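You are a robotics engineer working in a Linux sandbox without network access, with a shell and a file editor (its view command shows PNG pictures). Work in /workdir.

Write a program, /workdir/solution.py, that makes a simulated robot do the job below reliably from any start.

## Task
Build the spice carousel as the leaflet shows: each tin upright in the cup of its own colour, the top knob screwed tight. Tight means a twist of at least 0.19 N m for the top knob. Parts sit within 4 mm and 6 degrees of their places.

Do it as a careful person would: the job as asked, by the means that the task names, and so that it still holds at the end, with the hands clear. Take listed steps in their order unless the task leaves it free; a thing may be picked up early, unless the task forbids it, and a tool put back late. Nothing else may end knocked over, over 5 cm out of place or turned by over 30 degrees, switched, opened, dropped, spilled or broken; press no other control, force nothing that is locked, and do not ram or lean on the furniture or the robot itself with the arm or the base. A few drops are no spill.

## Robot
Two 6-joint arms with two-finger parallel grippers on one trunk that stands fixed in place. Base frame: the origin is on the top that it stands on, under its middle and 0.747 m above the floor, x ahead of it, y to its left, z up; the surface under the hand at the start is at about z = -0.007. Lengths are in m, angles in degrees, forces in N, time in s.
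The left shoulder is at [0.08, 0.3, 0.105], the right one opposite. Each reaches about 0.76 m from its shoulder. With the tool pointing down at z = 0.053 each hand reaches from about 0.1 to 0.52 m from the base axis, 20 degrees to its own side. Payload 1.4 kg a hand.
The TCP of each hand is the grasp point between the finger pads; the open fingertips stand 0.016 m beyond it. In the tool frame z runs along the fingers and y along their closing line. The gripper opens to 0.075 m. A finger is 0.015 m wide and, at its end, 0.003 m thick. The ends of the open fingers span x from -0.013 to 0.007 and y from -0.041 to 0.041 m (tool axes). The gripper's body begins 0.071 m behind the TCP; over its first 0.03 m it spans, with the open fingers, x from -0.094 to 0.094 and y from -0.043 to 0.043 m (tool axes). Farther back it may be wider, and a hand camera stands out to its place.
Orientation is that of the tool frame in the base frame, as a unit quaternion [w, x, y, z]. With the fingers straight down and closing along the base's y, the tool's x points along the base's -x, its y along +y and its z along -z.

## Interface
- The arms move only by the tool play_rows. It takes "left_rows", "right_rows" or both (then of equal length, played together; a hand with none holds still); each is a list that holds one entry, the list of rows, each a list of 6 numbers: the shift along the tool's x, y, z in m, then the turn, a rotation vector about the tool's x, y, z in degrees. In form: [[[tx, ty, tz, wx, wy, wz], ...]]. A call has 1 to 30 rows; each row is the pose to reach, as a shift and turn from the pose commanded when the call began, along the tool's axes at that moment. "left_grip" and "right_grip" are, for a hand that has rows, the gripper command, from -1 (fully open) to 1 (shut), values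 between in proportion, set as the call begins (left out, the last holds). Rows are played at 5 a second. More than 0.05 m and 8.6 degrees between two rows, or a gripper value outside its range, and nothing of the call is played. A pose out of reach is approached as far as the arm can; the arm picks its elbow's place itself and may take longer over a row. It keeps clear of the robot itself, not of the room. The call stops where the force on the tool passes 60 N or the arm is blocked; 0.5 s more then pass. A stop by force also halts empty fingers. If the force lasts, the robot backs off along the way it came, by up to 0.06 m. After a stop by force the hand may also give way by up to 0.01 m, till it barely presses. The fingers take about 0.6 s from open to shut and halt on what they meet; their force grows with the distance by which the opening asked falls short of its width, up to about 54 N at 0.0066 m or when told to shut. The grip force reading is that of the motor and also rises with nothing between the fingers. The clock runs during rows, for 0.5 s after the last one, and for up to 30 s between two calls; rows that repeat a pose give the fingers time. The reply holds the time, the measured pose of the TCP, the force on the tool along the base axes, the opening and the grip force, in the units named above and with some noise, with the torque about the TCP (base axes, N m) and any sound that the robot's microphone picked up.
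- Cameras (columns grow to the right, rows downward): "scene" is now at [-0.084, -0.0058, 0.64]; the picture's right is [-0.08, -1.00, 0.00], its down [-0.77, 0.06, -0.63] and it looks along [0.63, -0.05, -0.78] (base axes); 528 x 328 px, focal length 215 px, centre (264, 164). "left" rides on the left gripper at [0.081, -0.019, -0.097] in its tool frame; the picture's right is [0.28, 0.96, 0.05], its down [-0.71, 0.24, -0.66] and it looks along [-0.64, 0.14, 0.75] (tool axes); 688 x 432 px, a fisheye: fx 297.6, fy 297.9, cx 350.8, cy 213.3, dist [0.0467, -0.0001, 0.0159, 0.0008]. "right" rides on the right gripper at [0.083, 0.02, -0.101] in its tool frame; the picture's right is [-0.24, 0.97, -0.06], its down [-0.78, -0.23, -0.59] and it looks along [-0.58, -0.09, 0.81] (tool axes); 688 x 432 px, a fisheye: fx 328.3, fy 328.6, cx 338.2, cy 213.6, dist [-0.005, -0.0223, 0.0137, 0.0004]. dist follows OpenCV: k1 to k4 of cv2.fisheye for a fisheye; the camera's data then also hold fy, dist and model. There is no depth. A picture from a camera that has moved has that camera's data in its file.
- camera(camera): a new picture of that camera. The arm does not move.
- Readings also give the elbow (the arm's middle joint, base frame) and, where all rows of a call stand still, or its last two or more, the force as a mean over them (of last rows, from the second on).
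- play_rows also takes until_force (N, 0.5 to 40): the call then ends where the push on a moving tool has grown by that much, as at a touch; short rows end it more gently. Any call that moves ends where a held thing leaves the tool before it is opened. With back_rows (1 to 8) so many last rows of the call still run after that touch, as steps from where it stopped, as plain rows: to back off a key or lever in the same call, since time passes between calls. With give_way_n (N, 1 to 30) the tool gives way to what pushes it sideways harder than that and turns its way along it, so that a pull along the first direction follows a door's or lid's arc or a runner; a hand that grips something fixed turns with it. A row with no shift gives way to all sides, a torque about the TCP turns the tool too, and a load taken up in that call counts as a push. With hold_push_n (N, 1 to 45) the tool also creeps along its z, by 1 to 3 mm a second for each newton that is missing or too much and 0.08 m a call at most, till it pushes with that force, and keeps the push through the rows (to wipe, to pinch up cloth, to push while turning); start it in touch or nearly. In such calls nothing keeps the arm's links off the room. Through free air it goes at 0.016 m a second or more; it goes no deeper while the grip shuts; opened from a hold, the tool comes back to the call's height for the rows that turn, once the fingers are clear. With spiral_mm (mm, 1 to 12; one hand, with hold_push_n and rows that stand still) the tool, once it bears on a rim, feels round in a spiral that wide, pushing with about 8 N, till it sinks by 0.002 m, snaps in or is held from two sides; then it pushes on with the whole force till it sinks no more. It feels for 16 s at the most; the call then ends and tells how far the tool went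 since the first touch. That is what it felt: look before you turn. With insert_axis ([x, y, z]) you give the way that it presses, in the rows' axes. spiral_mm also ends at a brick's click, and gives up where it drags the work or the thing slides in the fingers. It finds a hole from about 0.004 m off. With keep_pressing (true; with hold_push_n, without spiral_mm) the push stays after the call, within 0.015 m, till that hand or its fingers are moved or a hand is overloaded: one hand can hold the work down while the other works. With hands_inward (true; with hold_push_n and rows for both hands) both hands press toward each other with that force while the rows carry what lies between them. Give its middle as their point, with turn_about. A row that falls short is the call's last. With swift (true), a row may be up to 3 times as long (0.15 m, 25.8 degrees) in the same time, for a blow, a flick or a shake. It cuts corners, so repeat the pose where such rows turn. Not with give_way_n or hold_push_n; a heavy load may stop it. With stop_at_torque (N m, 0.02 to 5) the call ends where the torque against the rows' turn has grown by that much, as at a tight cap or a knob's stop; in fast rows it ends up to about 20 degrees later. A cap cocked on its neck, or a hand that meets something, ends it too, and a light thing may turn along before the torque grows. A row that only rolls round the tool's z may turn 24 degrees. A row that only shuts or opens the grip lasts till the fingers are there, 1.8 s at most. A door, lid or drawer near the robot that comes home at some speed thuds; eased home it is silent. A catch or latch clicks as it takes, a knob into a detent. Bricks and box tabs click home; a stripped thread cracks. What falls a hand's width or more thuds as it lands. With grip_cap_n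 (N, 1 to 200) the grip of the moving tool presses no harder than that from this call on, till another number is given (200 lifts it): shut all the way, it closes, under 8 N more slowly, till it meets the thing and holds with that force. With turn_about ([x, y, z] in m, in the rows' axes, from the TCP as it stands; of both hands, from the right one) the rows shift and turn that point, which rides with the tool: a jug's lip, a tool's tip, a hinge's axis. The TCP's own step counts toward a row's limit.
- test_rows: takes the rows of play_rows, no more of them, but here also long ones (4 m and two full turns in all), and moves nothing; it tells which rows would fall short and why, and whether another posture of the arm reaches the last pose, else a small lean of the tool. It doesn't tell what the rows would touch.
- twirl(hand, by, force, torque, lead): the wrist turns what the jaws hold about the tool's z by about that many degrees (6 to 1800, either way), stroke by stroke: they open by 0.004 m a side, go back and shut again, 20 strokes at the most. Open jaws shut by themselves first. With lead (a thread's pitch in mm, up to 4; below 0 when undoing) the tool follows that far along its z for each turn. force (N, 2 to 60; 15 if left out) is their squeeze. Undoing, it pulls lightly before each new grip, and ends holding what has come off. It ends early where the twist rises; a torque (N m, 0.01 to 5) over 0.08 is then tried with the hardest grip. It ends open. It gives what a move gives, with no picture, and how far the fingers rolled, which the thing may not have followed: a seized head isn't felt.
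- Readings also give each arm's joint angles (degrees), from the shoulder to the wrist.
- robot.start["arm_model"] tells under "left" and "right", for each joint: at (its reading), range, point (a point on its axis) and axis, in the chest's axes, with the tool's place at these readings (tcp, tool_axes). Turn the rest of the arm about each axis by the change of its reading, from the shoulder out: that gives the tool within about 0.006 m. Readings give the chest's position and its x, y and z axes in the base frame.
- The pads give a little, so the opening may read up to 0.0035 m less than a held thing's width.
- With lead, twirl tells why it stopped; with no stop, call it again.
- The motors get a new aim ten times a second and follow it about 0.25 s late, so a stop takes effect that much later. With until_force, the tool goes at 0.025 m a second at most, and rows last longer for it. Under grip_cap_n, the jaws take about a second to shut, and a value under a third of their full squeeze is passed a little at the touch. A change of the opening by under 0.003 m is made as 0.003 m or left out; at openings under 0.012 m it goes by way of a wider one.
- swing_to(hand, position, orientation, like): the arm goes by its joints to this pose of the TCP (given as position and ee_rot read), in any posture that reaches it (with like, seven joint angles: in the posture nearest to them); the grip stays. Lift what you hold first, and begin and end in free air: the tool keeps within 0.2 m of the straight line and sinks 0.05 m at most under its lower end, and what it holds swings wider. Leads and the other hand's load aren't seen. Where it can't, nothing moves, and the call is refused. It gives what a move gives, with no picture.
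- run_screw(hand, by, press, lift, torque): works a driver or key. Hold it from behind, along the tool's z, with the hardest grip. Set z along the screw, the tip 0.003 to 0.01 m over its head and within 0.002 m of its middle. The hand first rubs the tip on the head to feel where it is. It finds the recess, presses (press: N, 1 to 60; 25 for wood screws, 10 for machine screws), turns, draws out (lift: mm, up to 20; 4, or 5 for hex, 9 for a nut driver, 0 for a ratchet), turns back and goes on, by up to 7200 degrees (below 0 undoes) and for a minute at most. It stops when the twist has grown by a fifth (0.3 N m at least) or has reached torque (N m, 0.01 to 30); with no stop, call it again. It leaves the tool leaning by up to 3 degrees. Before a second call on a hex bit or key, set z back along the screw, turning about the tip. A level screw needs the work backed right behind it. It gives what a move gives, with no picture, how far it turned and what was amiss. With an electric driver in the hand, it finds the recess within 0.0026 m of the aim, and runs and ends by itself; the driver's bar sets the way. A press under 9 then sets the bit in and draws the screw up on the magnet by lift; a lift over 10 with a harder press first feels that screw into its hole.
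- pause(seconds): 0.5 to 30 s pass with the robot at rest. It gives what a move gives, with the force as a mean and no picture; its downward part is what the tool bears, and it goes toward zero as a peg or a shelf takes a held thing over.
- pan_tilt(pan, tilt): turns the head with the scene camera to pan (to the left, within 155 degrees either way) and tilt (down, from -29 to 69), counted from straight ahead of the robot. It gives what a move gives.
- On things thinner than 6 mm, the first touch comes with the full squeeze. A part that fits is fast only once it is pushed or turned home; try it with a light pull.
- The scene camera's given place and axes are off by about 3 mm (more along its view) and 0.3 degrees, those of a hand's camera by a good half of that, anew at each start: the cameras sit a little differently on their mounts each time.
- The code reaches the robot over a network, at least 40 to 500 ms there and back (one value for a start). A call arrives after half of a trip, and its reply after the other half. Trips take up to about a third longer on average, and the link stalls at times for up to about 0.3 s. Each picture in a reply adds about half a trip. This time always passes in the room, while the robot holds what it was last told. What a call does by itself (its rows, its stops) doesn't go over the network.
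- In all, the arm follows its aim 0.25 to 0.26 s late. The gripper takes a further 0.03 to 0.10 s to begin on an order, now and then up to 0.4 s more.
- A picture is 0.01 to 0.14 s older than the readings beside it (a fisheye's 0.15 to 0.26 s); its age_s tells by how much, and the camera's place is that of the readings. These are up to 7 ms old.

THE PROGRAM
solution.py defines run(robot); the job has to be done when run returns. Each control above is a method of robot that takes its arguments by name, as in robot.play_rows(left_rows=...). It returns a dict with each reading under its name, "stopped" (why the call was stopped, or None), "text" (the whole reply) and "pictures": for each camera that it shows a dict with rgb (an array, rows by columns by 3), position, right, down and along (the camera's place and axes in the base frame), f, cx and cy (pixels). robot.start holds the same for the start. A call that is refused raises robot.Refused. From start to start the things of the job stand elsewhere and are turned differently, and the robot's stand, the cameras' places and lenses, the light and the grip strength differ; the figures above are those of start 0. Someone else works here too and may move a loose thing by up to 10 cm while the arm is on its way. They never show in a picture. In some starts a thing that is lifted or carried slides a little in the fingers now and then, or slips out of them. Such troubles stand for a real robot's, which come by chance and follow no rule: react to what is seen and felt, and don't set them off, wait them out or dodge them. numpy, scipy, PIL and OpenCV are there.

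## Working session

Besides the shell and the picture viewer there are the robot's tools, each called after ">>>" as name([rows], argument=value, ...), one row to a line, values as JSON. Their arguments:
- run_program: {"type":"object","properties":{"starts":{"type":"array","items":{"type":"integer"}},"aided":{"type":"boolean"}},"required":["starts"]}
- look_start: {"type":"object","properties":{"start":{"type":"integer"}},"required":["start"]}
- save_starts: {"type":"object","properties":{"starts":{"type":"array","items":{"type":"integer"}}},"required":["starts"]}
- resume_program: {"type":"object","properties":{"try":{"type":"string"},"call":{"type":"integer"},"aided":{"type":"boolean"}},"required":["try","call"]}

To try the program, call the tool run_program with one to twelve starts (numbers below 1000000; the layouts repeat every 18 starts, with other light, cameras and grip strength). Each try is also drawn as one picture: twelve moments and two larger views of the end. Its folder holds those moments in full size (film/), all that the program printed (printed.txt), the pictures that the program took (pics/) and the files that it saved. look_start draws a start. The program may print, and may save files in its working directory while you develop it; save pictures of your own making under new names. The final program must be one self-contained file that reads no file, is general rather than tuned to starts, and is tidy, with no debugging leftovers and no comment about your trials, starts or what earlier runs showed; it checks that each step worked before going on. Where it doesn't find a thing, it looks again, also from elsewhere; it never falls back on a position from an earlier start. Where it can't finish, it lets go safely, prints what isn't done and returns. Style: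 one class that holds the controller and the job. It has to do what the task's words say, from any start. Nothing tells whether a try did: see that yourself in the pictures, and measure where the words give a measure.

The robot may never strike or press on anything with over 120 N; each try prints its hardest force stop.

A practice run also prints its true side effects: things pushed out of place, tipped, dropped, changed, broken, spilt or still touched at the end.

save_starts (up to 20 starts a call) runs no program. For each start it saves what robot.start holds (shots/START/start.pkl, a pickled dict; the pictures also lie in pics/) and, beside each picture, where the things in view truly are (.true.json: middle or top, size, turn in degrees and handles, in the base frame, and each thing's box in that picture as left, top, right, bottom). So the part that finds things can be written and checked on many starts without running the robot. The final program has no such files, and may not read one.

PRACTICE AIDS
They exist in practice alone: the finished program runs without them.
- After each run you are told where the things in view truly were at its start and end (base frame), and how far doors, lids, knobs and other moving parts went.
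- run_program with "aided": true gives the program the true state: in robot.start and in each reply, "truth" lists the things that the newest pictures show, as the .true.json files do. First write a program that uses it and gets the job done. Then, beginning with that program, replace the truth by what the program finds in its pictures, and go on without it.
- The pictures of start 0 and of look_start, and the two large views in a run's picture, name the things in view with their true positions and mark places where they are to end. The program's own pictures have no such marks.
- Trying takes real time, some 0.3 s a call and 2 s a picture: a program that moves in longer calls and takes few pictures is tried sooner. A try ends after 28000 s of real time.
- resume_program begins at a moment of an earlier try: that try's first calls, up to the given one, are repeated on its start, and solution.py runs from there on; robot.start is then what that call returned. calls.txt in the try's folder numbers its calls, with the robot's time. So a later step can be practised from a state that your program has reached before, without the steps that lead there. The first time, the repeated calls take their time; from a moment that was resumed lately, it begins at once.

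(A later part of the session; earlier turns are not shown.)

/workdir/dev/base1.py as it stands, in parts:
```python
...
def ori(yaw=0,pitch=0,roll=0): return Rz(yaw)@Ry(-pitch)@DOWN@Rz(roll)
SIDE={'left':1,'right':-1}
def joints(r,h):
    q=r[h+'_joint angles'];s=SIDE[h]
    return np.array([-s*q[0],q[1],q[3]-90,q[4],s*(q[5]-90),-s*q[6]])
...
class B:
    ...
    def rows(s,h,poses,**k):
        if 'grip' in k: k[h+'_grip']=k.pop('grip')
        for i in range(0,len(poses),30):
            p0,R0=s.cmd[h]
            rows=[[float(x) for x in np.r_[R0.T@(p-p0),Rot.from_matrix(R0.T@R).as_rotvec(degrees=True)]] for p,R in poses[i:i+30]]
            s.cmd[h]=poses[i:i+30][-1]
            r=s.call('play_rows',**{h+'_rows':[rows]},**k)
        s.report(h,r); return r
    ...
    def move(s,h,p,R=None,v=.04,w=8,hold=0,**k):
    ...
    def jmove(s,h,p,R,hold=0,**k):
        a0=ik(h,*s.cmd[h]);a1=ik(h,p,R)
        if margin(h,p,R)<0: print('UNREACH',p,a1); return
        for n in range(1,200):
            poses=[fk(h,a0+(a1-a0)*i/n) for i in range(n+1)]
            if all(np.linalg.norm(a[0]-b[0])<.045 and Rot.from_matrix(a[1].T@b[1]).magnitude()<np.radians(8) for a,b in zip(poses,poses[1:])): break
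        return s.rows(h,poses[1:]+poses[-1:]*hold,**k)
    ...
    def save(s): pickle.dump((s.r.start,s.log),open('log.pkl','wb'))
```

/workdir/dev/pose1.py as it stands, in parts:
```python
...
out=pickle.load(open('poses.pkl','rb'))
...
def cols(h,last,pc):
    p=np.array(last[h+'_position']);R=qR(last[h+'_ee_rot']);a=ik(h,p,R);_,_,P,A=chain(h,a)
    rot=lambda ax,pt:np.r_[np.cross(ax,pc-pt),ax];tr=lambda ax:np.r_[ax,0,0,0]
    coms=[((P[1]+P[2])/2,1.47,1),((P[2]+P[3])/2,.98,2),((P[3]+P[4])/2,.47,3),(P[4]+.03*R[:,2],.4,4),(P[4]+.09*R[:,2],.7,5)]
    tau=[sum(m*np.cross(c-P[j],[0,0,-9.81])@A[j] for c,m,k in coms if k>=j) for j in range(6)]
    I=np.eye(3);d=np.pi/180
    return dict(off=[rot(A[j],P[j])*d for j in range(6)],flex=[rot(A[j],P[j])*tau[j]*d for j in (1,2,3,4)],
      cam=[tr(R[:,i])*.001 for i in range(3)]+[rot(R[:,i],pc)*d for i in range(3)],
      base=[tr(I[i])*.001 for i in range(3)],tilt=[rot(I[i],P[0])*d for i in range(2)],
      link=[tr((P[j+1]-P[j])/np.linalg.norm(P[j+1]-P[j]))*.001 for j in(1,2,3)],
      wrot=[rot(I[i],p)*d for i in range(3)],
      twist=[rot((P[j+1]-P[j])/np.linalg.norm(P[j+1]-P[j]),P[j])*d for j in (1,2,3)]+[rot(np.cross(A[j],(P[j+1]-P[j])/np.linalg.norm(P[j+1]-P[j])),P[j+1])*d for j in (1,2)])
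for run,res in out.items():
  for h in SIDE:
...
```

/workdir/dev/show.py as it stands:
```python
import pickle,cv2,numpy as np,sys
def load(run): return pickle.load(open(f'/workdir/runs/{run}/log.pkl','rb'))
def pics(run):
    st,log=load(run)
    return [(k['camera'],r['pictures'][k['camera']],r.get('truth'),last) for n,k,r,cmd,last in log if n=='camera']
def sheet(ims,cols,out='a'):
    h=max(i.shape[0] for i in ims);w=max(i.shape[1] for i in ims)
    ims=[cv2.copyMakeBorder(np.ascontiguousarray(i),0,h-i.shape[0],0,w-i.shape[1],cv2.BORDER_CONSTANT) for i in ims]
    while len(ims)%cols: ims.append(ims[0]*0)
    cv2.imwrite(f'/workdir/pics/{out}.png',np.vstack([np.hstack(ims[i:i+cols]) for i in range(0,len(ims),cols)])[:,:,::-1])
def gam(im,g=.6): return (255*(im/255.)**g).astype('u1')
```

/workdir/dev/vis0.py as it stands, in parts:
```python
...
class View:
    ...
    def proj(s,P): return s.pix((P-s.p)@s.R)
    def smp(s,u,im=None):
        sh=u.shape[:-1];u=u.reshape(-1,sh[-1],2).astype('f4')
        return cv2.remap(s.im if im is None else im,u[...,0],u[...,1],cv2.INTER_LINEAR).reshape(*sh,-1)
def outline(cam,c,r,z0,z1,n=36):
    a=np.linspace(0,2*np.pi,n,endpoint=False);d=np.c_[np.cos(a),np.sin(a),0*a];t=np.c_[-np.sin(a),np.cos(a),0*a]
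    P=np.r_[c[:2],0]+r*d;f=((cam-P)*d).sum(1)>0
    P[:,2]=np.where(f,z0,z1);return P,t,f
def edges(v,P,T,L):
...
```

```bash
cd /workdir/dev; cat > pose2.py <<'E'
from vis0 import *
import io,contextlib
src=open('pose1.py').read().split('for run,res')[0];exec(src)
for h in SIDE:
  D=[]
  for ri,(run,res) in enumerate(out.items()):
    st,log=load(run);prev={};cur=joints(st,h)
    for n,k,r,cmd,last in log:
        if n=='play_rows' and h+'_rows' in k: a=joints(r,h);prev[r['time']]=np.sign(a-cur);cur=a
    for cam,last,p0,R0,x,J,c,vis,L in res:
        if cam!=h or abs(x[6]-.0216)>.0008: continue
        v=View(c);s=.218/.208
        def setp(x): v.p=p0+x[:3];v.R=Rot.from_rotvec(x[3:6]).as_matrix()@R0
        setp(x);cp=v.p.copy();x=np.r_[x,np.zeros(21)]
        def mod(x):
            LL=L+np.c_[x[8:28].reshape(10,2),np.full(10,x[28])]
            O=[outline(cp,l,x[6]*s,l[2]-x[7]*s,l[2]) for l in LL[vis]];return np.vstack([o[0] for o in O]),np.vstack([o[1] for o in O])
        u,n,g=edges(v,*mod(x),2)
        def f(x): setp(x);return ((v.proj(mod(x)[0])-u)*n).sum(1)
        r=f(x);J=np.array([(f(x+1e-7*e)-r)/1e-7 for e in np.eye(29)]).T;w=(g>8)/np.sqrt(1+(r/.5)**2)*(abs(J).max(1)<1e5)
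        cc=cols(h,last,p0);a=np.radians(joints(last,h));off=cc['off']
        cc['lash']=[o*sg for o,sg in zip(off,prev[last['time']])]
        cc['gain']=[o*q for o,q in zip(off,a)]
        cc['sin2']=[o*np.sin(2*q) for o,q in zip(off,a)]+[o*np.cos(2*q) for o,q in zip(off,a)]
        cc['sin1']=[o*np.sin(q) for o,q in zip(off,a)]+[o*np.cos(q) for o,q in zip(off,a)]
        cc['cam2']=[o*(ri-.5) for o in cc['cam']]
        D.append((cc,J*w[:,None],(J@(x-np.r_[np.zeros(6),.02165,.0203,np.zeros(21)])-r)*w,np.array(last[h+'_position'])-p0))
  def fit(keys,show=False):
    Bs=[np.array(sum((c[k] for k in keys),[])).T for c,*_ in D];m=Bs[0].shape[1];N=len(D)
    best=None
    for sp in (.03,.06,.12,.25,.5,1,2):
      A=np.vstack([np.c_[J[:,:6]@B,J[:,6:]*.0002,np.kron(np.eye(N)[i],J[:,:6]@np.c_[np.array(c['base']).T,np.array(c['wrot']).T*.3]*sp/2)] for i,((c,J,b,_),B) in enumerate(zip(D,Bs))])/.6;b=np.hstack([d[2] for d in D])/.6
      H=A.T@A+np.eye(A.shape[1])/4;x=np.linalg.solve(H,A.T@b)
      ev=((A@x-b)**2).sum()+x@x/4+np.linalg.slogdet(H*4)[1]
      if best is None or ev<best[0]: best=(ev,sp,x)
    print(h,keys,round(best[0]),'resid mm',best[1],best[2][:m].round(1) if show else '')
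    return best[0]
  keys=['off','cam','cam2'];fit(keys)
  for it in range(3):
    with contextlib.redirect_stdout(io.StringIO()):
        e={k:round(fit(keys+[k])) for k in D[0][0] if k not in keys}
    print(e);keys.append(min(e,key=e.get));fit(keys,True)
E
python3 pose2.py
```

```text
left ['off', 'cam', 'cam2'] 2044 resid mm 1 
{'flex': 2045, 'base': 1976, 'tilt': 1866, 'link': 2028, 'wrot': 2006, 'twist': 2044, 'lash': 2049, 'gain': 2024, 'sin2': 2045, 'sin1': 2032}
left ['off', 'cam', 'cam2', 'tilt'] 1866 resid mm 0.5 [ 0.3  0.1  1.8 -1.8 -0.4 -1.9 -0.3 -0.9 -5.8  0.1 -0.1 -0.2  2.3 -0.4 -0.5  0.2 -0.1 -0.   0.4 -1.3]
{'flex': 1810, 'base': 1824, 'link': 1825, 'wrot': 1878, 'twist': 1882, 'lash': 1831, 'gain': 1804, 'sin2': 1829, 'sin1': 1809}
left ['off', 'cam', 'cam2', 'tilt', 'gain'] 1804 resid mm 0.5 [ 0.4  0.   1.6 -0.7 -0.5 -1.8 -1.1 -0.7 -2.1  0.1 -0.  -0.2  2.3 -0.4 -0.5  0.2 -0.1 -0.   0.1 -1.6 -0.   0.2 -0.6 -0.5 -1.3 -0.1]
{'flex': 1818, 'base': 1791, 'link': 1801, 'wrot': 1811, 'twist': 1816, 'lash': 1808, 'sin2': 1836, 'sin1': 1817}
left ['off', 'cam', 'cam2', 'tilt', 'gain', 'base'] 1791 resid mm 0.5 [ 0.6  0.2  1.   0.  -0.5 -1.5 -1.2 -0.5 -2.6  0.   0.  -0.3  2.3 -0.4 -0.4  0.2 -0.1 -0.  -0.  -1.5 -0.1 -0.  -0.7 -0.8 -1.3 -0.1 -2.2 -1.7 -2.4]
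right ['off', 'cam', 'cam2'] 1072 resid mm 1 
{'flex': 1084, 'base': 1020, 'tilt': 1017, 'link': 1073, 'wrot': 1025, 'twist': 1060, 'lash': 1070, 'gain': 1059, 'sin2': 1100, 'sin1': 1068}
right ['off', 'cam', 'cam2', 'tilt'] 1017 resid mm 0.5 [ 0.4  0.4  0.4 -0.3 -0.7 -2.2  0.6 -0.7 -0.5  0.1 -0.1 -0.1 -0.3 -0.4 -0.6 -0.1 -0.2  0.2 -0.2 -0.8]
{'flex': 1032, 'base': 980, 'link': 1017, 'wrot': 1023, 'twist': 1013, 'lash': 1019, 'gain': 1020, 'sin2': 1056, 'sin1': 1031}
right ['off', 'cam', 'cam2', 'tilt', 'base'] 980 resid mm 0.5 [ 0.   0.4  0.1  0.  -0.8 -2.7  0.4 -1.2 -0.6  0.1 -0.1  0.1 -0.1 -0.2 -0.4 -0.1 -0.2  0.2 -0.1 -0.8 -0.8  3.6 -1.4]
{'flex': 992, 'link': 984, 'wrot': 984, 'twist': 992, 'lash': 980, 'gain': 998, 'sin2': 1031, 'sin1': 1008}
right ['off', 'cam', 'cam2', 'tilt', 'base', 'lash'] 980 resid mm 0.25 [-0.   0.5  0.   0.1 -0.8 -2.9  0.6 -1.  -0.9  0.1 -0.1  0.2 -0.  -0.2 -0.2 -0.  -0.2  0.2 -0.  -0.8 -0.7  3.8 -1.9 -0.1 -0.  -0.  -0.  -0.1 -0. ]
```

```bash
cd /workdir; cat > dev/exp.py <<'E'
import sys
class X(B):
    def T(s,n):
        t=[t for t in s.last['truth'] if t['name'].startswith(n)][0]; return np.array(t['centre']),t
    def tell(s,n): t=s.T(n)[1]; print('   ',n,t['centre'],t['foot_top_z'],'tilt',t['tilt'],'yaw',t['yaw'])
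    def rel(s,h,d,**k): return s.move(h,s.cmd[h][0]+np.array(d),**k)
    def servo(s,h,n,xy,it=3):
        for i in range(it):
            d=np.array(xy[:2])-s.T(n)[0][:2]
            if abs(d).max()<.0005: break
            s.rel(h,[*d,0],hold=1); s.tell(n)
E
cat dev/base1.py dev/exp.py > solution.py; cat >> solution.py <<'E'
def run(robot):
  b=X(robot); o=sys.stdout; sys.stdout=open('out.txt','w'); h='left'
  try:
    b.move('right',[.42,-.3,.15],ori(0,15)); b.jmove('right',[.2,-.05,.15],ori(60,25))
    b.jmove('right',[.14,.03,.075],ori(90,25),hold=1); b.cam('right')
    b.jmove('right',[.215,-.13,.085],ori(60,25),hold=1); b.cam('right')
    b.jmove('right',[.375,.05,.08],ori(60,25),hold=1); b.cam('right')
    b.jmove('right',[.25,.03,.2],ori(65,45),hold=1); b.cam('right')
    b.move(h,[.42,.33,.15],ori(0,15))
    b.move(h,[.45,.36,.11],ori(0,15),hold=1); b.cam(h)
    b.move(h,[.42,.36,.08],ori(0,35),hold=1); b.cam(h)
    c,t=b.T('ball'); R=ori(-20,25)
    b.move(h,[*c[:2],.08],R,hold=1); b.cam(h)
    b.move(h,c+[-.002,.002,.012],R,v=.015,hold=1); b.cam(h)
    b.rel(h,[0,0,0],grip=1,grip_cap_n=15); b.tell('ball')
    b.rel(h,[0,0,.1],hold=1); b.tell('ball'); b.cam(h)
    post,t=b.T('car'); top=t['foot_top_z'][1]
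    b.jmove(h,[.33,.3,.23],R); b.move(h,[*post[:2],top+.03],R); b.tell('ball')
    b.servo(h,'ball',post); b.cam(h); b.cam('right')
    for i in range(4): b.rel(h,[0,0,-.008],v=.004); b.tell('ball'); b.tell('car')
    b.cam(h); b.cam('right')
    b.rel(h,[0,0,-.05],v=.008); b.tell('ball'); b.tell('car'); b.cam(h); b.cam('right')
    b.rel(h,[0,0,0],grip=-1); b.tell('ball')
    b.rel(h,[0,0,.09]); b.tell('ball')
    c,t=b.T('large'); R=ori(68,32)
    b.jmove(h,[*c[:2],.24],R); b.move(h,[*c[:2],.12],ori(68,10),hold=1); b.cam(h)
    b.move(h,[*c[:2],.07],R,grip=-.2,hold=1); b.cam(h)
    b.move(h,[*c[:2],.021],R,v=.015,hold=1); b.cam(h)
    b.rel(h,[0,0,0],grip=1,grip_cap_n=200); b.tell('large')
    b.rel(h,[0,0,.1],v=.02,hold=1); b.tell('large'); b.cam(h)
    b.rel(h,[0,0,.135],v=.02); R=ori(-20,32)
    b.jmove(h,[*post[:2],top+.045],R); b.tell('large')
    b.servo(h,'large',post); b.cam(h); b.cam('right')
    for i in range(5): b.rel(h,[0,0,-.008],v=.004); b.tell('large'); b.tell('car')
    b.cam(h); b.cam('right')
    b.rel(h,[0,0,-.06],v=.008); b.tell('large'); b.tell('car'); b.cam(h); b.cam('right')
    b.rel(h,[0,0,0],grip=-.2); b.tell('large')
    b.rel(h,[0,0,.1]); b.tell('large'); b.cam(h)
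  finally:
    b.save(); sys.stdout.close(); sys.stdout=o
E
```

```text
(no output)
```

>>> run_program(starts=[37], aided=true)

```text
start 37: the program ran to its end; ended at 71 s after 70 calls; force stops 0; side effects: none; picture: runs/006_start37/film.png
truly, at the start (base frame, m): carousel base middle [0.284, 0.168, 0.097], turned -93.0 degrees; ball race middle [0.469, 0.22, -0.003], turned -26.0 degrees; paprika tin middle [0.433, -0.02, 0.019], turned -55.0 degrees; turmeric tin middle [0.255, -0.047, 0.019], turned -97.0 degrees; oregano tin middle [0.493, -0.056, 0.019], turned -48.0 degrees; cinnamon tin middle [0.393, -0.103, 0.019], turned -137.0 degrees; poppy tin middle [0.29, -0.247, 0.019], turned -95.0 degrees; garlic tin middle [0.152, 0.215, 0.019], turned -1.0 degrees; large turntable middle [0.161, 0.553, 0.009], turned -177.0 degrees; cumin tin middle [0.534, -0.263, 0.019], turned 16.0 degrees; sumac tin middle [0.31, -0.38, 0.019], turned -111.0 degrees; pepper tin middle [0.488, 0.082, 0.019], turned -127.0 degrees; ginger tin middle [0.136, 0.128, 0.019], turned 92.0 degrees; small turntable middle [0.431, 0.358, 0.02], turned -107.0 degrees; spacer column middle [0.203, -0.146, 0.02], turned 117.0 degrees; brass collar middle [0.364, 0.036, -0.003], turned -143.0 degrees
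truly, at the end (base frame, m): carousel base middle [0.28, 0.17, 0.097], turned -93.0 degrees; ball race middle [0.28, 0.17, 0.016], turned -25.0 degrees; paprika tin middle [0.433, -0.02, 0.019], turned -55.0 degrees; turmeric tin middle [0.255, -0.047, 0.019], turned -97.0 degrees; oregano tin middle [0.493, -0.056, 0.019], turned -48.0 degrees; cinnamon tin middle [0.393, -0.103, 0.019], turned -137.0 degrees; poppy tin middle [0.29, -0.247, 0.019], turned -95.0 degrees; garlic tin middle [0.152, 0.215, 0.019], turned -1.0 degrees; large turntable middle [0.391, 0.153, 0.046], turned 96.0 degrees; cumin tin middle [0.534, -0.263, 0.019], turned 16.0 degrees; sumac tin middle [0.31, -0.38, 0.019], turned -111.0 degrees; pepper tin middle [0.489, 0.082, 0.02], turned -127.0 degrees; ginger tin middle [0.136, 0.128, 0.019], turned 92.0 degrees; small turntable middle [0.431, 0.358, 0.02], turned -107.0 degrees; spacer column middle [0.203, -0.146, 0.02], turned 117.0 degrees; brass collar middle [0.364, 0.036, -0.003], turned -143.0 degrees
```

```bash
cd /workdir; r=$(ls runs | tail -1); echo $r; cut -c1-260 runs/$r/out.txt | sed 's/  */ /g; s/None //; s/T \[[^]]*\]//; s/{}//'
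```

```text
006_start37
right [ 0.42 -0.3 0.15] err [ 0. 3.2 -1.9] [0.2 0.5 0. ] F [-0.3, -0.1, 0.1]  w 0.075 0.1 t 1.2 
right [ 0.2 -0.05 0.15] err [ 0.9 2.2 -1.1] [-0.4 0.4 0.1] F [1.5, 1.6, 1.8]  w 0.075 0.2 t 3.6 
right [0.14 0.03 0.075] err [ 3.5 -1.4 2.3] [ 0.2 -0.1 -0.4] F [-0.1, -0.8, 0.0]  w 0.075 0.0 t 5.2 
right [ 0.215 -0.13 0.085] err [ 0.7 -0.3 1.5] [ 0.1 -0.1 0.5] F [0.6, 1.1, 0.6]  w 0.075 0.1 t 7.2 
right [0.375 0.05 0.08 ] err [-0.8 -0.9 2.5] [0.4 0.1 0.1] F [-1.9, -2.6, -0.9]  w 0.075 0.1 t 9.3 
right [0.25 0.03 0.2 ] err [ 2.1 -0. -1.3] [-0.1 0.3 -0.2] F [1.2, 0.6, 1.4]  w 0.075 0.0 t 11.3 
left [0.42 0.33 0.15] err [ 1.1 -1.2 -3. ] [0.2 0.4 0. ] F [1.8, -0.4, 2.2]  w 0.075 0.0 t 12.6 
left [0.45 0.36 0.11] err [-1.3 -0.3 -2.2] [ 0.3 -0.1 0. ] F [-0.3, -0.4, -0.2]  w 0.075 0.1 t 13.8 
left [0.42 0.36 0.08] err [ 0.7 -0.8 -1.3] [ 0. 0.3 -0.1] F [3.1, 1.2, 1.5]  w 0.075 0.0 t 15.6 
left [0.469 0.22 0.08 ] err [-2.1 -0.2 2.4] [-0.1 -0.2 0.2] F [-1.4, 0.9, 0.2]  w 0.075 0.0 t 17.4 
left [0.467 0.222 0.009] err [ 1.3 -0.5 3.5] [-0.1 -0.2 0. ] F [0.3, 0.2, 0.4]  w 0.075 0.1 t 19.3 
left [0.467 0.222 0.009] err [0.4 0.1 0.5] [-0.1 -0.1 -0.1] F [0.2, -0.1, -1.3]  w 0.0489 16.7 t 22.0 {'left_mean force': [0.27, -0.12, 0.16], 'right_mean force': [0.67, 0.75, 0.69]}
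 ball [0.469, 0.221, -0.003] [-0.01, 0.003] tilt 0 yaw -26.0
left [0.467 0.222 0.109] err [-2.4 1.2 -7.9] [ 0.2 1.4 -0.1] F [-0.8, -0.8, -1.5]  w 0.0489 16.8 t 23.4 
 ball [0.466, 0.221, 0.088] [0.081, 0.095] tilt 2 yaw -26.0
left [0.33 0.3 0.23] err [ 0.3 1.3 -2.6] [0.2 1.1 0.1] F [0.7, -0.9, 0.8]  w 0.0489 16.9 t 25.2 
left [0.284 0.168 0.234] err [-1.7 -0.8 -5.1] [ 0.2 0.8 -0.3] F [-0.5, 0.2, -2.5]  w 0.0489 16.9 t 26.6 
 ball [0.283, 0.164, 0.215] [0.208, 0.221] tilt 1 yaw -26.0
left [0.285 0.172 0.234] err [-1.2 -1.5 -4.6] [ 0.3 0.7 -0. ] F [0.0, -0.4, -1.2]  w 0.0489 16.6 t 27.6 
 ball [0.284, 0.166, 0.215] [0.209, 0.222] tilt 1 yaw -26.0
left [0.285 0.174 0.234] err [-0.7 -1.2 -4.6] [0.5 0.8 0.1] F [-0.2, -0.8, -0.4]  w 0.0489 16.8 t 28.6 
 ball [0.284, 0.169, 0.215] [0.209, 0.222] tilt 1 yaw -26.0
left [0.285 0.173 0.234] err [-0.7 -0.2 -4.6] [0.5 0.8 0.1] F [-0.2, 0.4, -1.3]  w 0.0489 17.1 t 29.6 
 ball [0.284, 0.169, 0.215] [0.209, 0.222] tilt 1 yaw -26.0
left [0.285 0.173 0.226] err [-1.7 1.8 -1.4] [0.4 0.6 0.1] F [1.1, -0.6, 2.4]  w 0.0489 16.9 t 31.1 
 ball [0.284, 0.171, 0.211] [0.204, 0.217] tilt 1 yaw -26.0
 car [0.284, 0.168, 0.097] [-0.01, 0.204] tilt 0 yaw -93.0
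left [0.285 0.173 0.218] err [-2.1 1.7 6.1] [-0.4 -0.7 0. ] F [-0.8, 0.6, 5.2]  w 0.0489 16.3 t 32.3 
 ball [0.284, 0.171, 0.211] [0.204, 0.217] tilt 1 yaw -26.0
 car [0.284, 0.168, 0.097] [-0.01, 0.204] tilt 0 yaw -93.0
left [0.285 0.173 0.21 ] err [-2.7 1.1 13.7] [-1.3 -2.3 -0.1] F [-2.0, 1.0, 9.6]  w 0.0489 16.9 t 33.5 
 ball [0.284, 0.171, 0.211] [0.203, 0.218] tilt 3 yaw -26.0
 car [0.284, 0.168, 0.097] [-0.01, 0.204] tilt 0 yaw -93.0
left [0.285 0.173 0.202] err [-2. 1.8 21. ] [-1.7 -3.2 -0.1] F [-2.7, 2.8, 11.5]  w 0.0489 16.3 t 34.7 
 ball [0.284, 0.171, 0.21] [0.203, 0.218] tilt 2 yaw -26.0
 car [0.284, 0.168, 0.097] [-0.01, 0.204] tilt 0 yaw -93.0
left [0.285 0.173 0.152] err [-2.1 -1.4 -2.7] [ 0.2 1. -0.2] F [0.4, 0.0, 0.2]  w 0.0489 16.5 t 37.0 
 ball [0.284, 0.168, 0.137] [0.128, 0.145] tilt 4 yaw -25.0
 car [0.284, 0.168, 0.097] [-0.01, 0.204] tilt 0 yaw -93.0
left [0.285 0.173 0.152] err [-1.2 -2. -2.3] [ 0. 0.8 -0.2] F [-0.4, -1.1, 0.2]  w 0.075 0.1 t 38.3 {'left_mean force': [0.33, -0.36, 0.26], 'right_mean force': [0.79, 0.74, 0.98], 'heard': 'thud'}
 ball [0.284, 0.168, 0.016] [0.009, 0.022] tilt 0 yaw -25.0
left [0.285 0.173 0.242] err [ 0. -2.2 -2.1] [-0.1 0. -0.2] F [-1.2, 0.5, -2.3]  w 0.075 0.0 t 39.5 
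 ball [0.284, 0.168, 0.016] [0.009, 0.022] tilt 0 yaw -25.0
left [0.161 0.553 0.24 ] err [ 1.7 -1.9 -0.5] [-0. 0.1 -0.2] F [0.5, 0.7, 0.9]  w 0.075 0.1 t 42.5 
left [0.161 0.553 0.12 ] err [ 3.7 -1.7 4.7] [ 0.6 -0.4 0. ] F [-0.3, 1.1, 0.5]  w 0.075 0.2 t 43.9 
left [0.161 0.553 0.07 ] err [ 1.9 -0.9 -1.2] [ 0.1 0.2 -0.2] F [-0.8, -1.1, -1.3]  w 0.054 0.1 t 45.6 
left [0.161 0.553 0.021] err [1.6 0.6 1.4] [ 0.1 0.1 -0.2] F [-0.4, -0.7, 0.2]  w 0.0449 0.2 t 47.4 
left [0.161 0.553 0.021] err [0.5 2.4 1.4] [ 0.7 0.3 -0.3] F [0.2, -0.2, 0.2]  w 0.0279 57.7 t 48.6 {'left_mean force': [-0.02, 0.19, 1.51], 'right_mean force': [0.57, 0.85, 1.01]}
 large [0.161, 0.554, 0.01] [-0.01, 0.03] tilt 0 yaw -178.0
left [0.161 0.553 0.121] err [-0.5 -4.8 -7.4] [-1.5 1. -0.2] F [0.3, 0.9, -2.8]  w 0.0277 58.1 t 50.4 
 large [0.16, 0.548, 0.101] [0.077, 0.125] tilt 3 yaw -179.0
left [0.161 0.553 0.256] err [ 0.8 -4.4 -7. ] [-1.3 0.8 0. ] F [-0.1, -0.4, -3.2]  w 0.0277 57.4 t 52.6 
left [0.284 0.168 0.249] err [-5.4 -0.7 -7.2] [ 0.7 1.4 -0. ] F [0.3, -0.9, -0.5]  w 0.0277 57.7 t 55.8 
 large [0.274, 0.165, 0.232] [0.21, 0.254] tilt 1 yaw 93.0
left [0.294 0.171 0.249] err [-7.3 0.1 -9. ] [1.1 1.7 0.1] F [-0.7, -0.7, -3.3]  w 0.0277 58.4 t 56.8 
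 large [0.282, 0.169, 0.231] [0.207, 0.254] tilt 2 yaw 93.0
left [0.296 0.17 0.249] err [-6.2 1. -8.1] [1. 1.8 0.1] F [-0.2, 0.3, -2.6]  w 0.0277 57.6 t 57.8 
 large [0.285, 0.168, 0.231] [0.208, 0.255] tilt 2 yaw 93.0
left [0.295 0.17 0.249] err [-5.3 1. -7.2] [1. 1.6 0.1] F [-0.2, -0.9, -1.0]  w 0.0277 58.5 t 58.8 
 large [0.286, 0.168, 0.232] [0.209, 0.256] tilt 2 yaw 93.0
left [0.295 0.17 0.241] err [-3.7 1.6 -5.5] [ 1. 1.7 -0. ] F [0.6, -0.5, -0.7]  w 0.0277 57.8 t 60.5 
 large [0.287, 0.169, 0.226] [0.203, 0.249] tilt 2 yaw 93.0
 car [0.284, 0.168, 0.097] [-0.01, 0.204] tilt 0 yaw -93.0
left [0.295 0.17 0.233] err [-4.1 1.4 -0.6] [ 0.5 0.8 -0. ] F [-1.3, -0.1, 2.5]  w 0.0277 58.2 t 61.8 
 large [0.287, 0.169, 0.223] [0.203, 0.244] tilt 1 yaw 93.0
 car [0.284, 0.168, 0.097] [-0.01, 0.204] tilt 0 yaw -93.0
left [0.295 0.17 0.225] err [-3.2 1.5 7.1] [-0.1 -0.3 -0.2] F [-1.8, 0.6, 5.4]  w 0.0277 58.0 t 63.0 
 large [0.287, 0.169, 0.223] [0.203, 0.243] tilt 1 yaw 93.0
 car [0.284, 0.168, 0.097] [-0.01, 0.204] tilt 0 yaw -93.0
left [0.295 0.17 0.217] err [-3.3 1.5 14.8] [-1. -1.6 -0.2] F [-3.7, 0.8, 9.3]  w 0.0275 57.7 t 64.2 
 large [0.287, 0.169, 0.223] [0.2, 0.246] tilt 2 yaw 92.0
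 car [0.284, 0.168, 0.097] [-0.01, 0.204] tilt 0 yaw -93.0
left [0.295 0.17 0.209] err [ 0. -0.3 22.5] [-2.2 -3.3 -0.2] F [-5.8, 2.4, 13.3]  w 0.0275 58.1 t 65.4 
 large [0.291, 0.167, 0.224] [0.197, 0.25] tilt 3 yaw 91.0
 car [0.284, 0.168, 0.097] [-0.01, 0.204] tilt 0 yaw -93.0
left [0.295 0.17 0.149] err [ 37.8 -19.5 41.4] [ -6. -11.8 0.5] F [5.8, -2.2, 9.0]  w 0.0275 58.2 t 67.9 
 large [0.328, 0.15, 0.19] [0.088, 0.291] tilt 42 yaw 86.0
 car [0.284, 0.168, 0.097] [-0.01, 0.204] tilt 0 yaw -93.0
left [0.295 0.17 0.149] err [ 38.7 -19.9 39.5] [ -5.9 -11.5 0.7] F [5.7, -2.3, 7.5]  w 0.0443 0.1 t 69.2 {'left_mean force': [5.3, -1.42, 7.57], 'right_mean force': [0.83, 0.54, 0.96]}
 large [0.33, 0.151, 0.186] [0.082, 0.29] tilt 44 yaw 85.0
left [0.295 0.17 0.249] err [ 2.9 0.6 -1.7] [ 0.5 -0.2 0.3] F [-0.8, 1.7, -1.8]  w 0.0445 0.0 t 70.4 
 large [0.345, 0.156, 0.095] [-0.029, 0.219] tilt 66 yaw 82.0
```

```bash
cd /workdir/dev; python3 -c "
from show import *
P=pics('006_start37');print([(i,p[0]) for i,p in enumerate(P)])
sheet([gam(P[i][1]['rgb'][::-1,::-1][:,90:610],.75) for i in (0,1,2,4,5,7,9,10,14,15,18,20)],3)
"
```

```text
[(0, 'right'), (1, 'right'), (2, 'right'), (3, 'right'), (4, 'left'), (5, 'left'), (6, 'left'), (7, 'left'), (8, 'left'), (9, 'left'), (10, 'right'), (11, 'left'), (12, 'right'), (13, 'left'), (14, 'right'), (15, 'left'), (16, 'left'), (17, 'left'), (18, 'left'), (19, 'left'), (20, 'right'), (21, 'left'), (22, 'right'), (23, 'left'), (24, 'right'), (25, 'left')]
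```

View /workdir/pics/a.png

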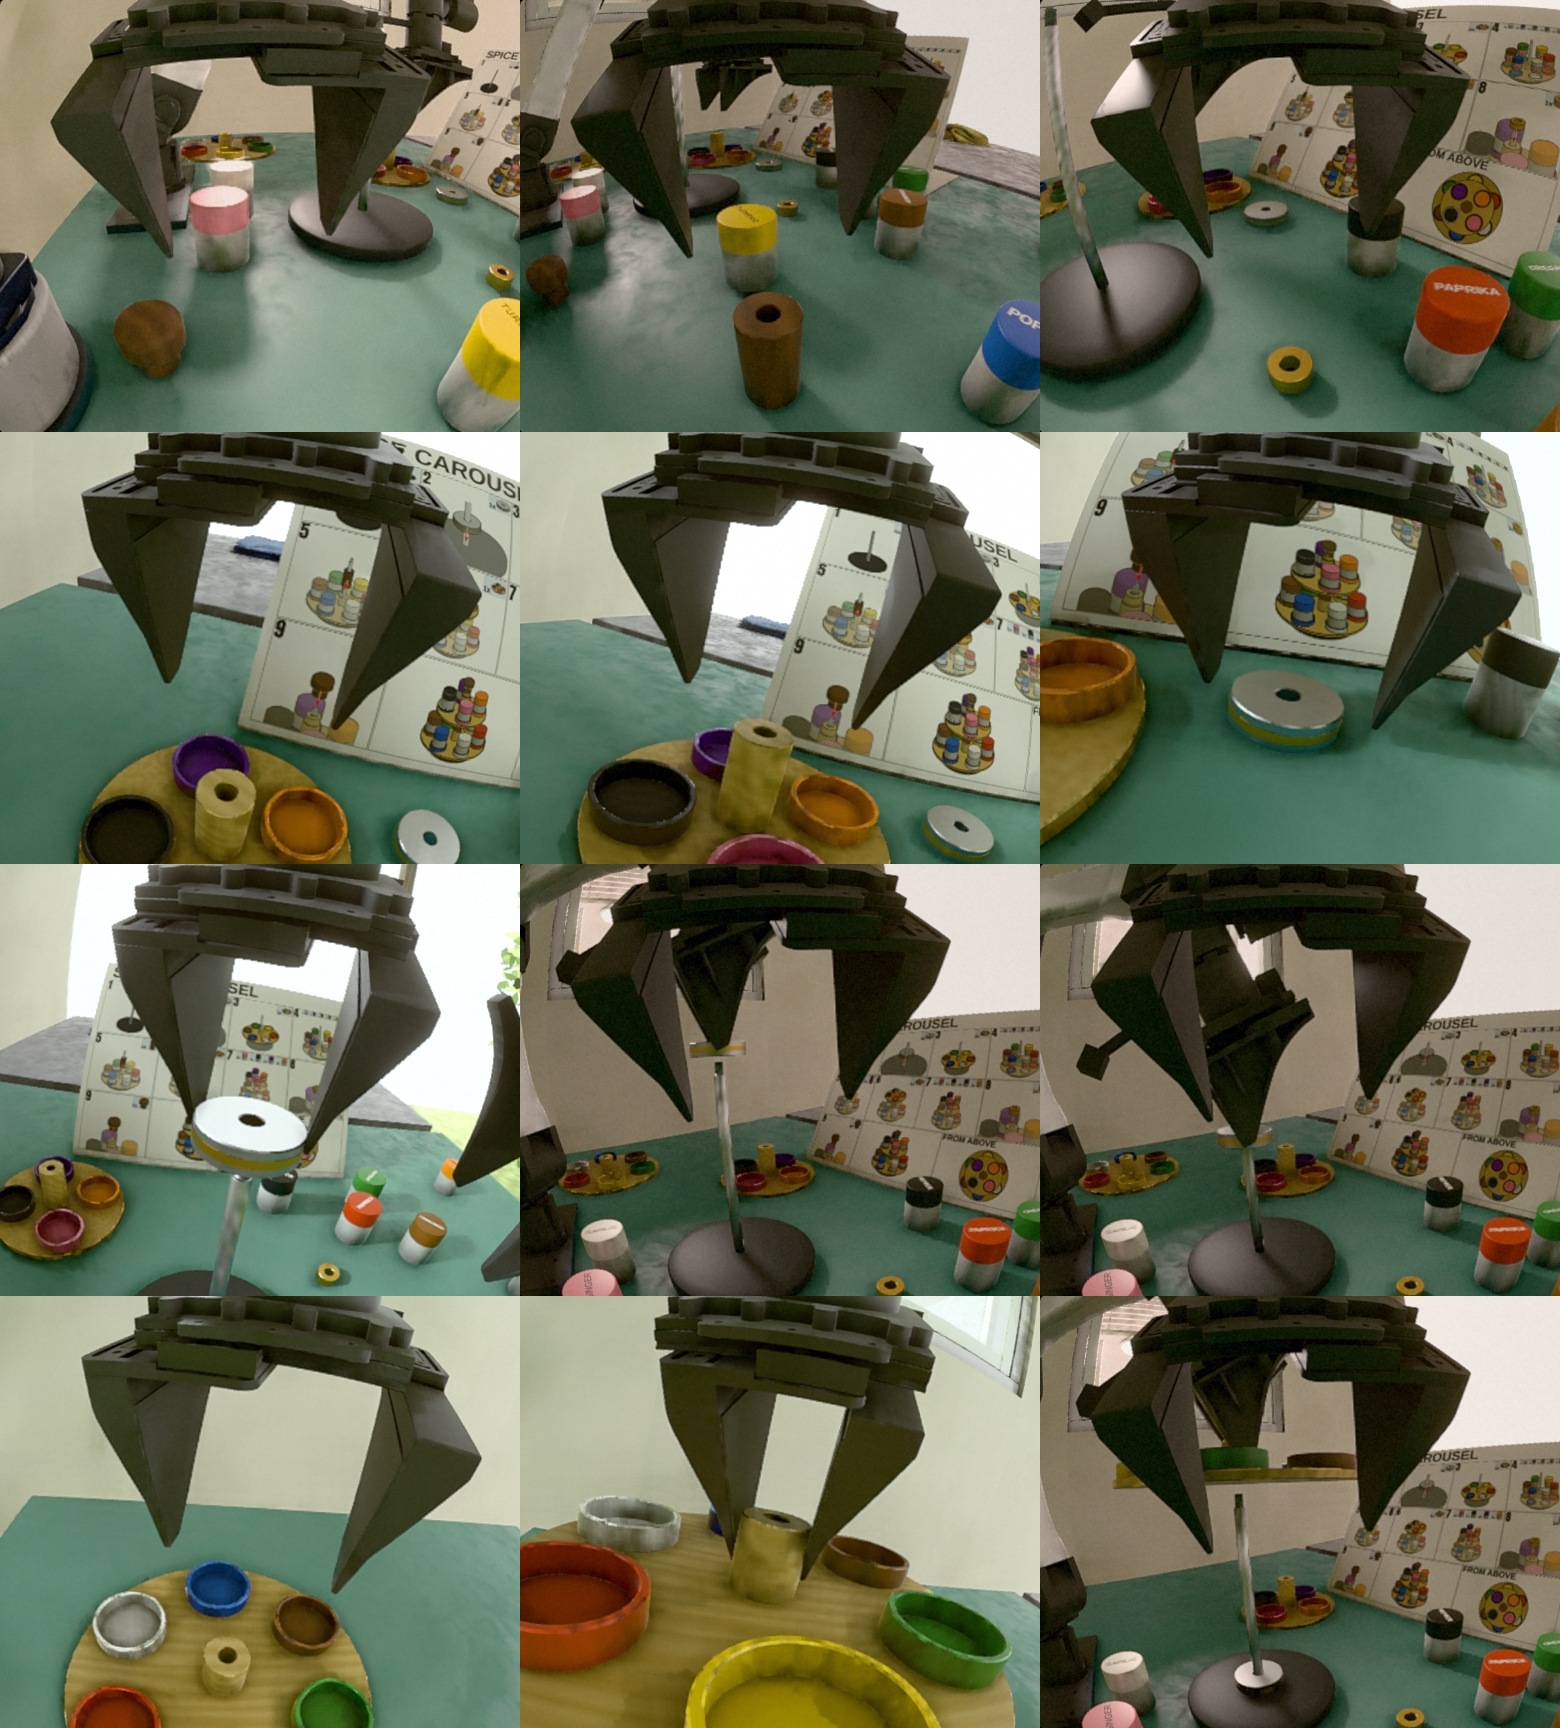

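```bash
cd /workdir/dev
python3 -c "
from vis0 import *
ims=[]
for s in range(18):
    v=View(pickle.load(open(f'../shots/{s}/start.pkl','rb'))['pictures']['scene'])
    y,x=np.meshgrid(np.arange(1.1,-.8,-.005),np.arange(.9,-.2,-.005))
    im=gam(v.smp(v.proj(np.stack([x,y,0*x-.005],-1))),.7);im[::20,::20]=255;im[180,::4]=255;im[::4,220]=255
    ims.append(im)
sheet([ims[i] for i in (0,2,5,6,7,8,9,10,13,15,16,17)],4)
P=pics('006_start37')
def crop(i,x,y,r=50): return cv2.resize(gam(P[i][1]['rgb'][::-1,::-1][y-r:y+r,90+x-r:90+x+r],.7),(400,400),interpolation=cv2.INTER_CUBIC)
sheet([crop(0,150,337),crop(1,27,280,35),crop(20,198,215,35),crop(0,360,225,80)],4,'b')
"
```

```text
(no output)
```

View /workdir/pics/a.png

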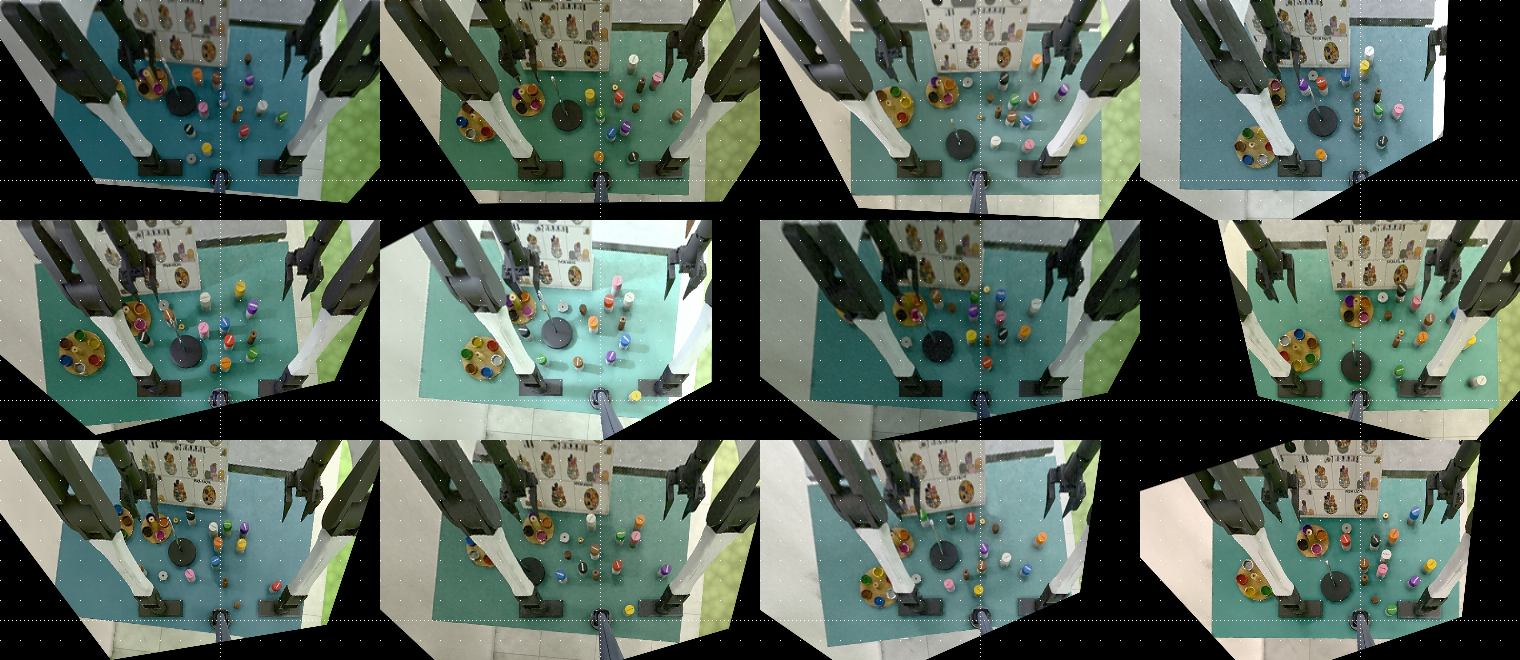

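View /workdir/pics/b.png

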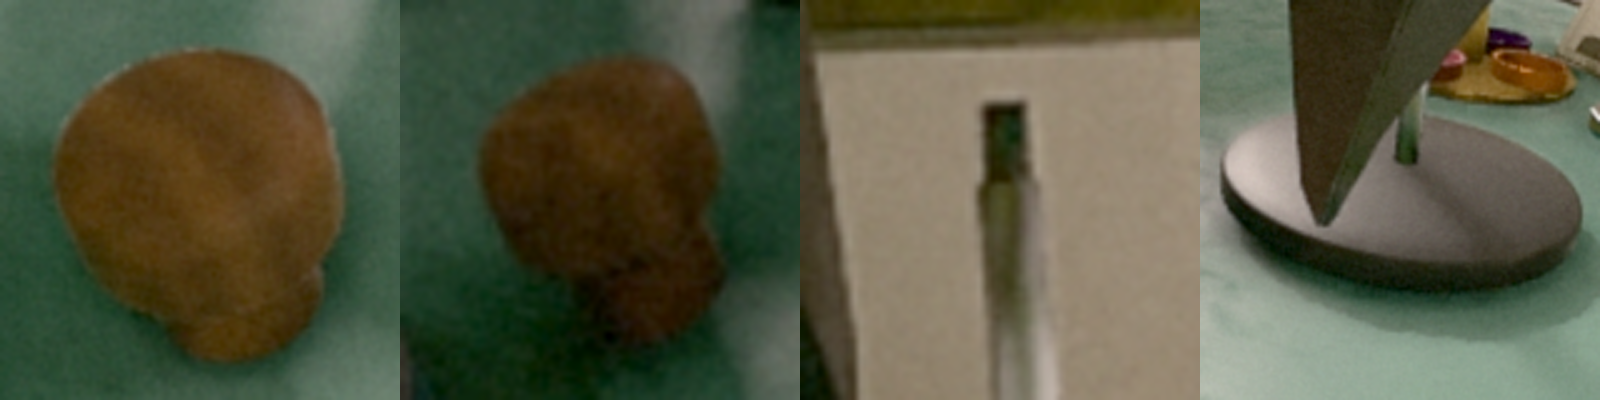

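```bash
cd /workdir; cat dev/base1.py dev/exp.py > solution.py; cat >> solution.py <<'E'
def run(robot):
  b=X(robot); o=sys.stdout; sys.stdout=open('out.txt','w'); h='left'
  try:
    b.move('right',[.42,-.3,.15],ori(0,15)); b.jmove('right',[.3,-.45,.25],ori(-30,40))
    b.move(h,[.42,.3,.15],ori(0,15)); b.jmove(h,[.45,.3,.27],ori(0,35))
    c,t=b.T('top'); R=ori(-57,35); post,t=b.T('car'); top=t['foot_top_z'][1]
    b.jmove(h,[.28,-.04,.25],R); b.move(h,[*c[:2],.09],R,hold=1); b.cam(h)
    b.move(h,c+[0,0,.014],R,v=.015,hold=1); b.cam(h)
    b.rel(h,[0,0,0],grip=1,grip_cap_n=25); b.tell('top')
    b.rel(h,[0,0,.1],hold=1); b.tell('top'); b.cam(h)
    b.move(h,[.28,-.04,.25],R); R=ori(30,35)
    b.jmove('right',[.28,.03,.19],ori(58,45))
    b.jmove(h,[*post[:2],top+.036],R); b.tell('top')
    b.servo(h,'top',post,5); b.cam(h); b.cam('right')
    for i in range(5):
        b.rel(h,[0,0,-.003],v=.002); b.tell('top')
        if i==0: b.servo(h,'top',post,2)
    b.cam(h); b.cam('right')
    p=b.cmd[h][0].copy()
    for k in range(14):
        for y in (-10,-50,-85):
            b.move(h,p,ori(y,35),w=6,hold=2); b.tell('top')
        b.tell('car')
        if k%4==0: b.cam(h); b.cam('right')
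        b.rel(h,[0,0,0],grip=-.5); b.tell('top')
        p[2]=b.T('top')[0][2]+.011
        b.move(h,p,ori(30,35)); b.rel(h,[0,0,0],grip=1)
    b.rel(h,[0,0,0],grip=-.5)
  finally:
    b.save(); sys.stdout.close(); sys.stdout=o
E
cat > o.sh <<'E'
r=${1:-$(ls /workdir/runs | tail -1)}; sed "s/  */ /g; s/None //; s/{}//; s/'left_mean force': \[[^]]*\],* *//; s/'right_mean force': \[[^]]*\],* *//; s/{}//" /workdir/runs/$r/out.txt | cut -c1-300
E
```

```text
(no output)
```

>>> run_program(starts=[20], aided=true)

```text
start 20: the program crashed; ended at 33 s after 23 calls; force stops 0; side effects: wj spice knob is still touched; picture: runs/007_start20/film.png
truly, at the start (base frame, m): carousel base middle [0.326, 0.165, 0.096], turned -75.0 degrees; paprika tin middle [0.389, -0.085, 0.02], turned 47.0 degrees; turmeric tin middle [0.396, 0.051, 0.02], turned 82.0 degrees; oregano tin middle [0.313, 0.002, 0.02], turned 18.0 degrees; cinnamon tin middle [0.306, -0.358, 0.02], turned -129.0 degrees; poppy tin middle [0.222, -0.049, 0.02], turned -39.0 degrees; garlic tin middle [0.555, -0.15, 0.02], turned 161.0 degrees; large turntable middle [0.303, 0.607, 0.011], turned -172.0 degrees; cumin tin middle [0.111, 0.01, 0.02], turned -36.0 degrees; sumac tin middle [0.25, -0.117, 0.02], turned 59.0 degrees; pepper tin middle [0.11, -0.151, 0.02], turned 19.0 degrees; ginger tin middle [0.474, -0.262, 0.02], turned -118.0 degrees; small turntable middle [0.405, 0.362, 0.021], turned -77.0 degrees; spacer column middle [0.457, -0.192, 0.021], turned -61.0 degrees; brass collar middle [0.464, -0.07, -0.001], turned -91.0 degrees; top knob middle [0.356, -0.169, 0.01], turned -63.0 degrees
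truly, at the end (base frame, m): carousel base middle [0.326, 0.165, 0.096], turned -75.0 degrees; ball race middle [0.139, 0.358, -0.001], turned 84.0 degrees; paprika tin middle [0.389, -0.085, 0.02], turned 47.0 degrees; turmeric tin middle [0.396, 0.051, 0.02], turned 82.0 degrees; oregano tin middle [0.313, 0.002, 0.02], turned 18.0 degrees; cinnamon tin middle [0.306, -0.358, 0.02], turned -129.0 degrees; poppy tin middle [0.222, -0.049, 0.02], turned -39.0 degrees; garlic tin middle [0.555, -0.15, 0.02], turned 161.0 degrees; large turntable middle [0.303, 0.607, 0.011], turned -172.0 degrees; cumin tin middle [0.111, 0.01, 0.02], turned -36.0 degrees; sumac tin middle [0.25, -0.117, 0.02], turned 59.0 degrees; pepper tin middle [0.11, -0.151, 0.02], turned 19.0 degrees; ginger tin middle [0.474, -0.262, 0.02], turned -118.0 degrees; small turntable middle [0.405, 0.362, 0.021], turned -77.0 degrees; spacer column middle [0.457, -0.192, 0.021], turned -61.0 degrees; brass collar middle [0.464, -0.07, -0.001], turned -91.0 degrees
Traceback (most recent call last):
  File "solution.py", line 107, in run
    b.rel(h,[0,0,-.003],v=.002); b.tell('top')
                                 ~~~~~~^^^^^^^
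  File "solution.py", line 85, in tell
    def tell(s,n): t=s.T(n)[1]; print('   ',n,t['centre'],t['foot_top_z'],'tilt',t['tilt'],'yaw',t['yaw'])
                     ~~~^^^
  File "solution.py", line 84, in T
    t=[t for t in s.last['truth'] if t['name'].startswith(n)][0]; return np.array(t['centre']),t
      ~~~~~~~~~~~~~~~~~~~~~~~~~~~~~~~~~~~~~~~~~~~~~~~~~~~~~~~^^^
IndexError: list index out of range
```

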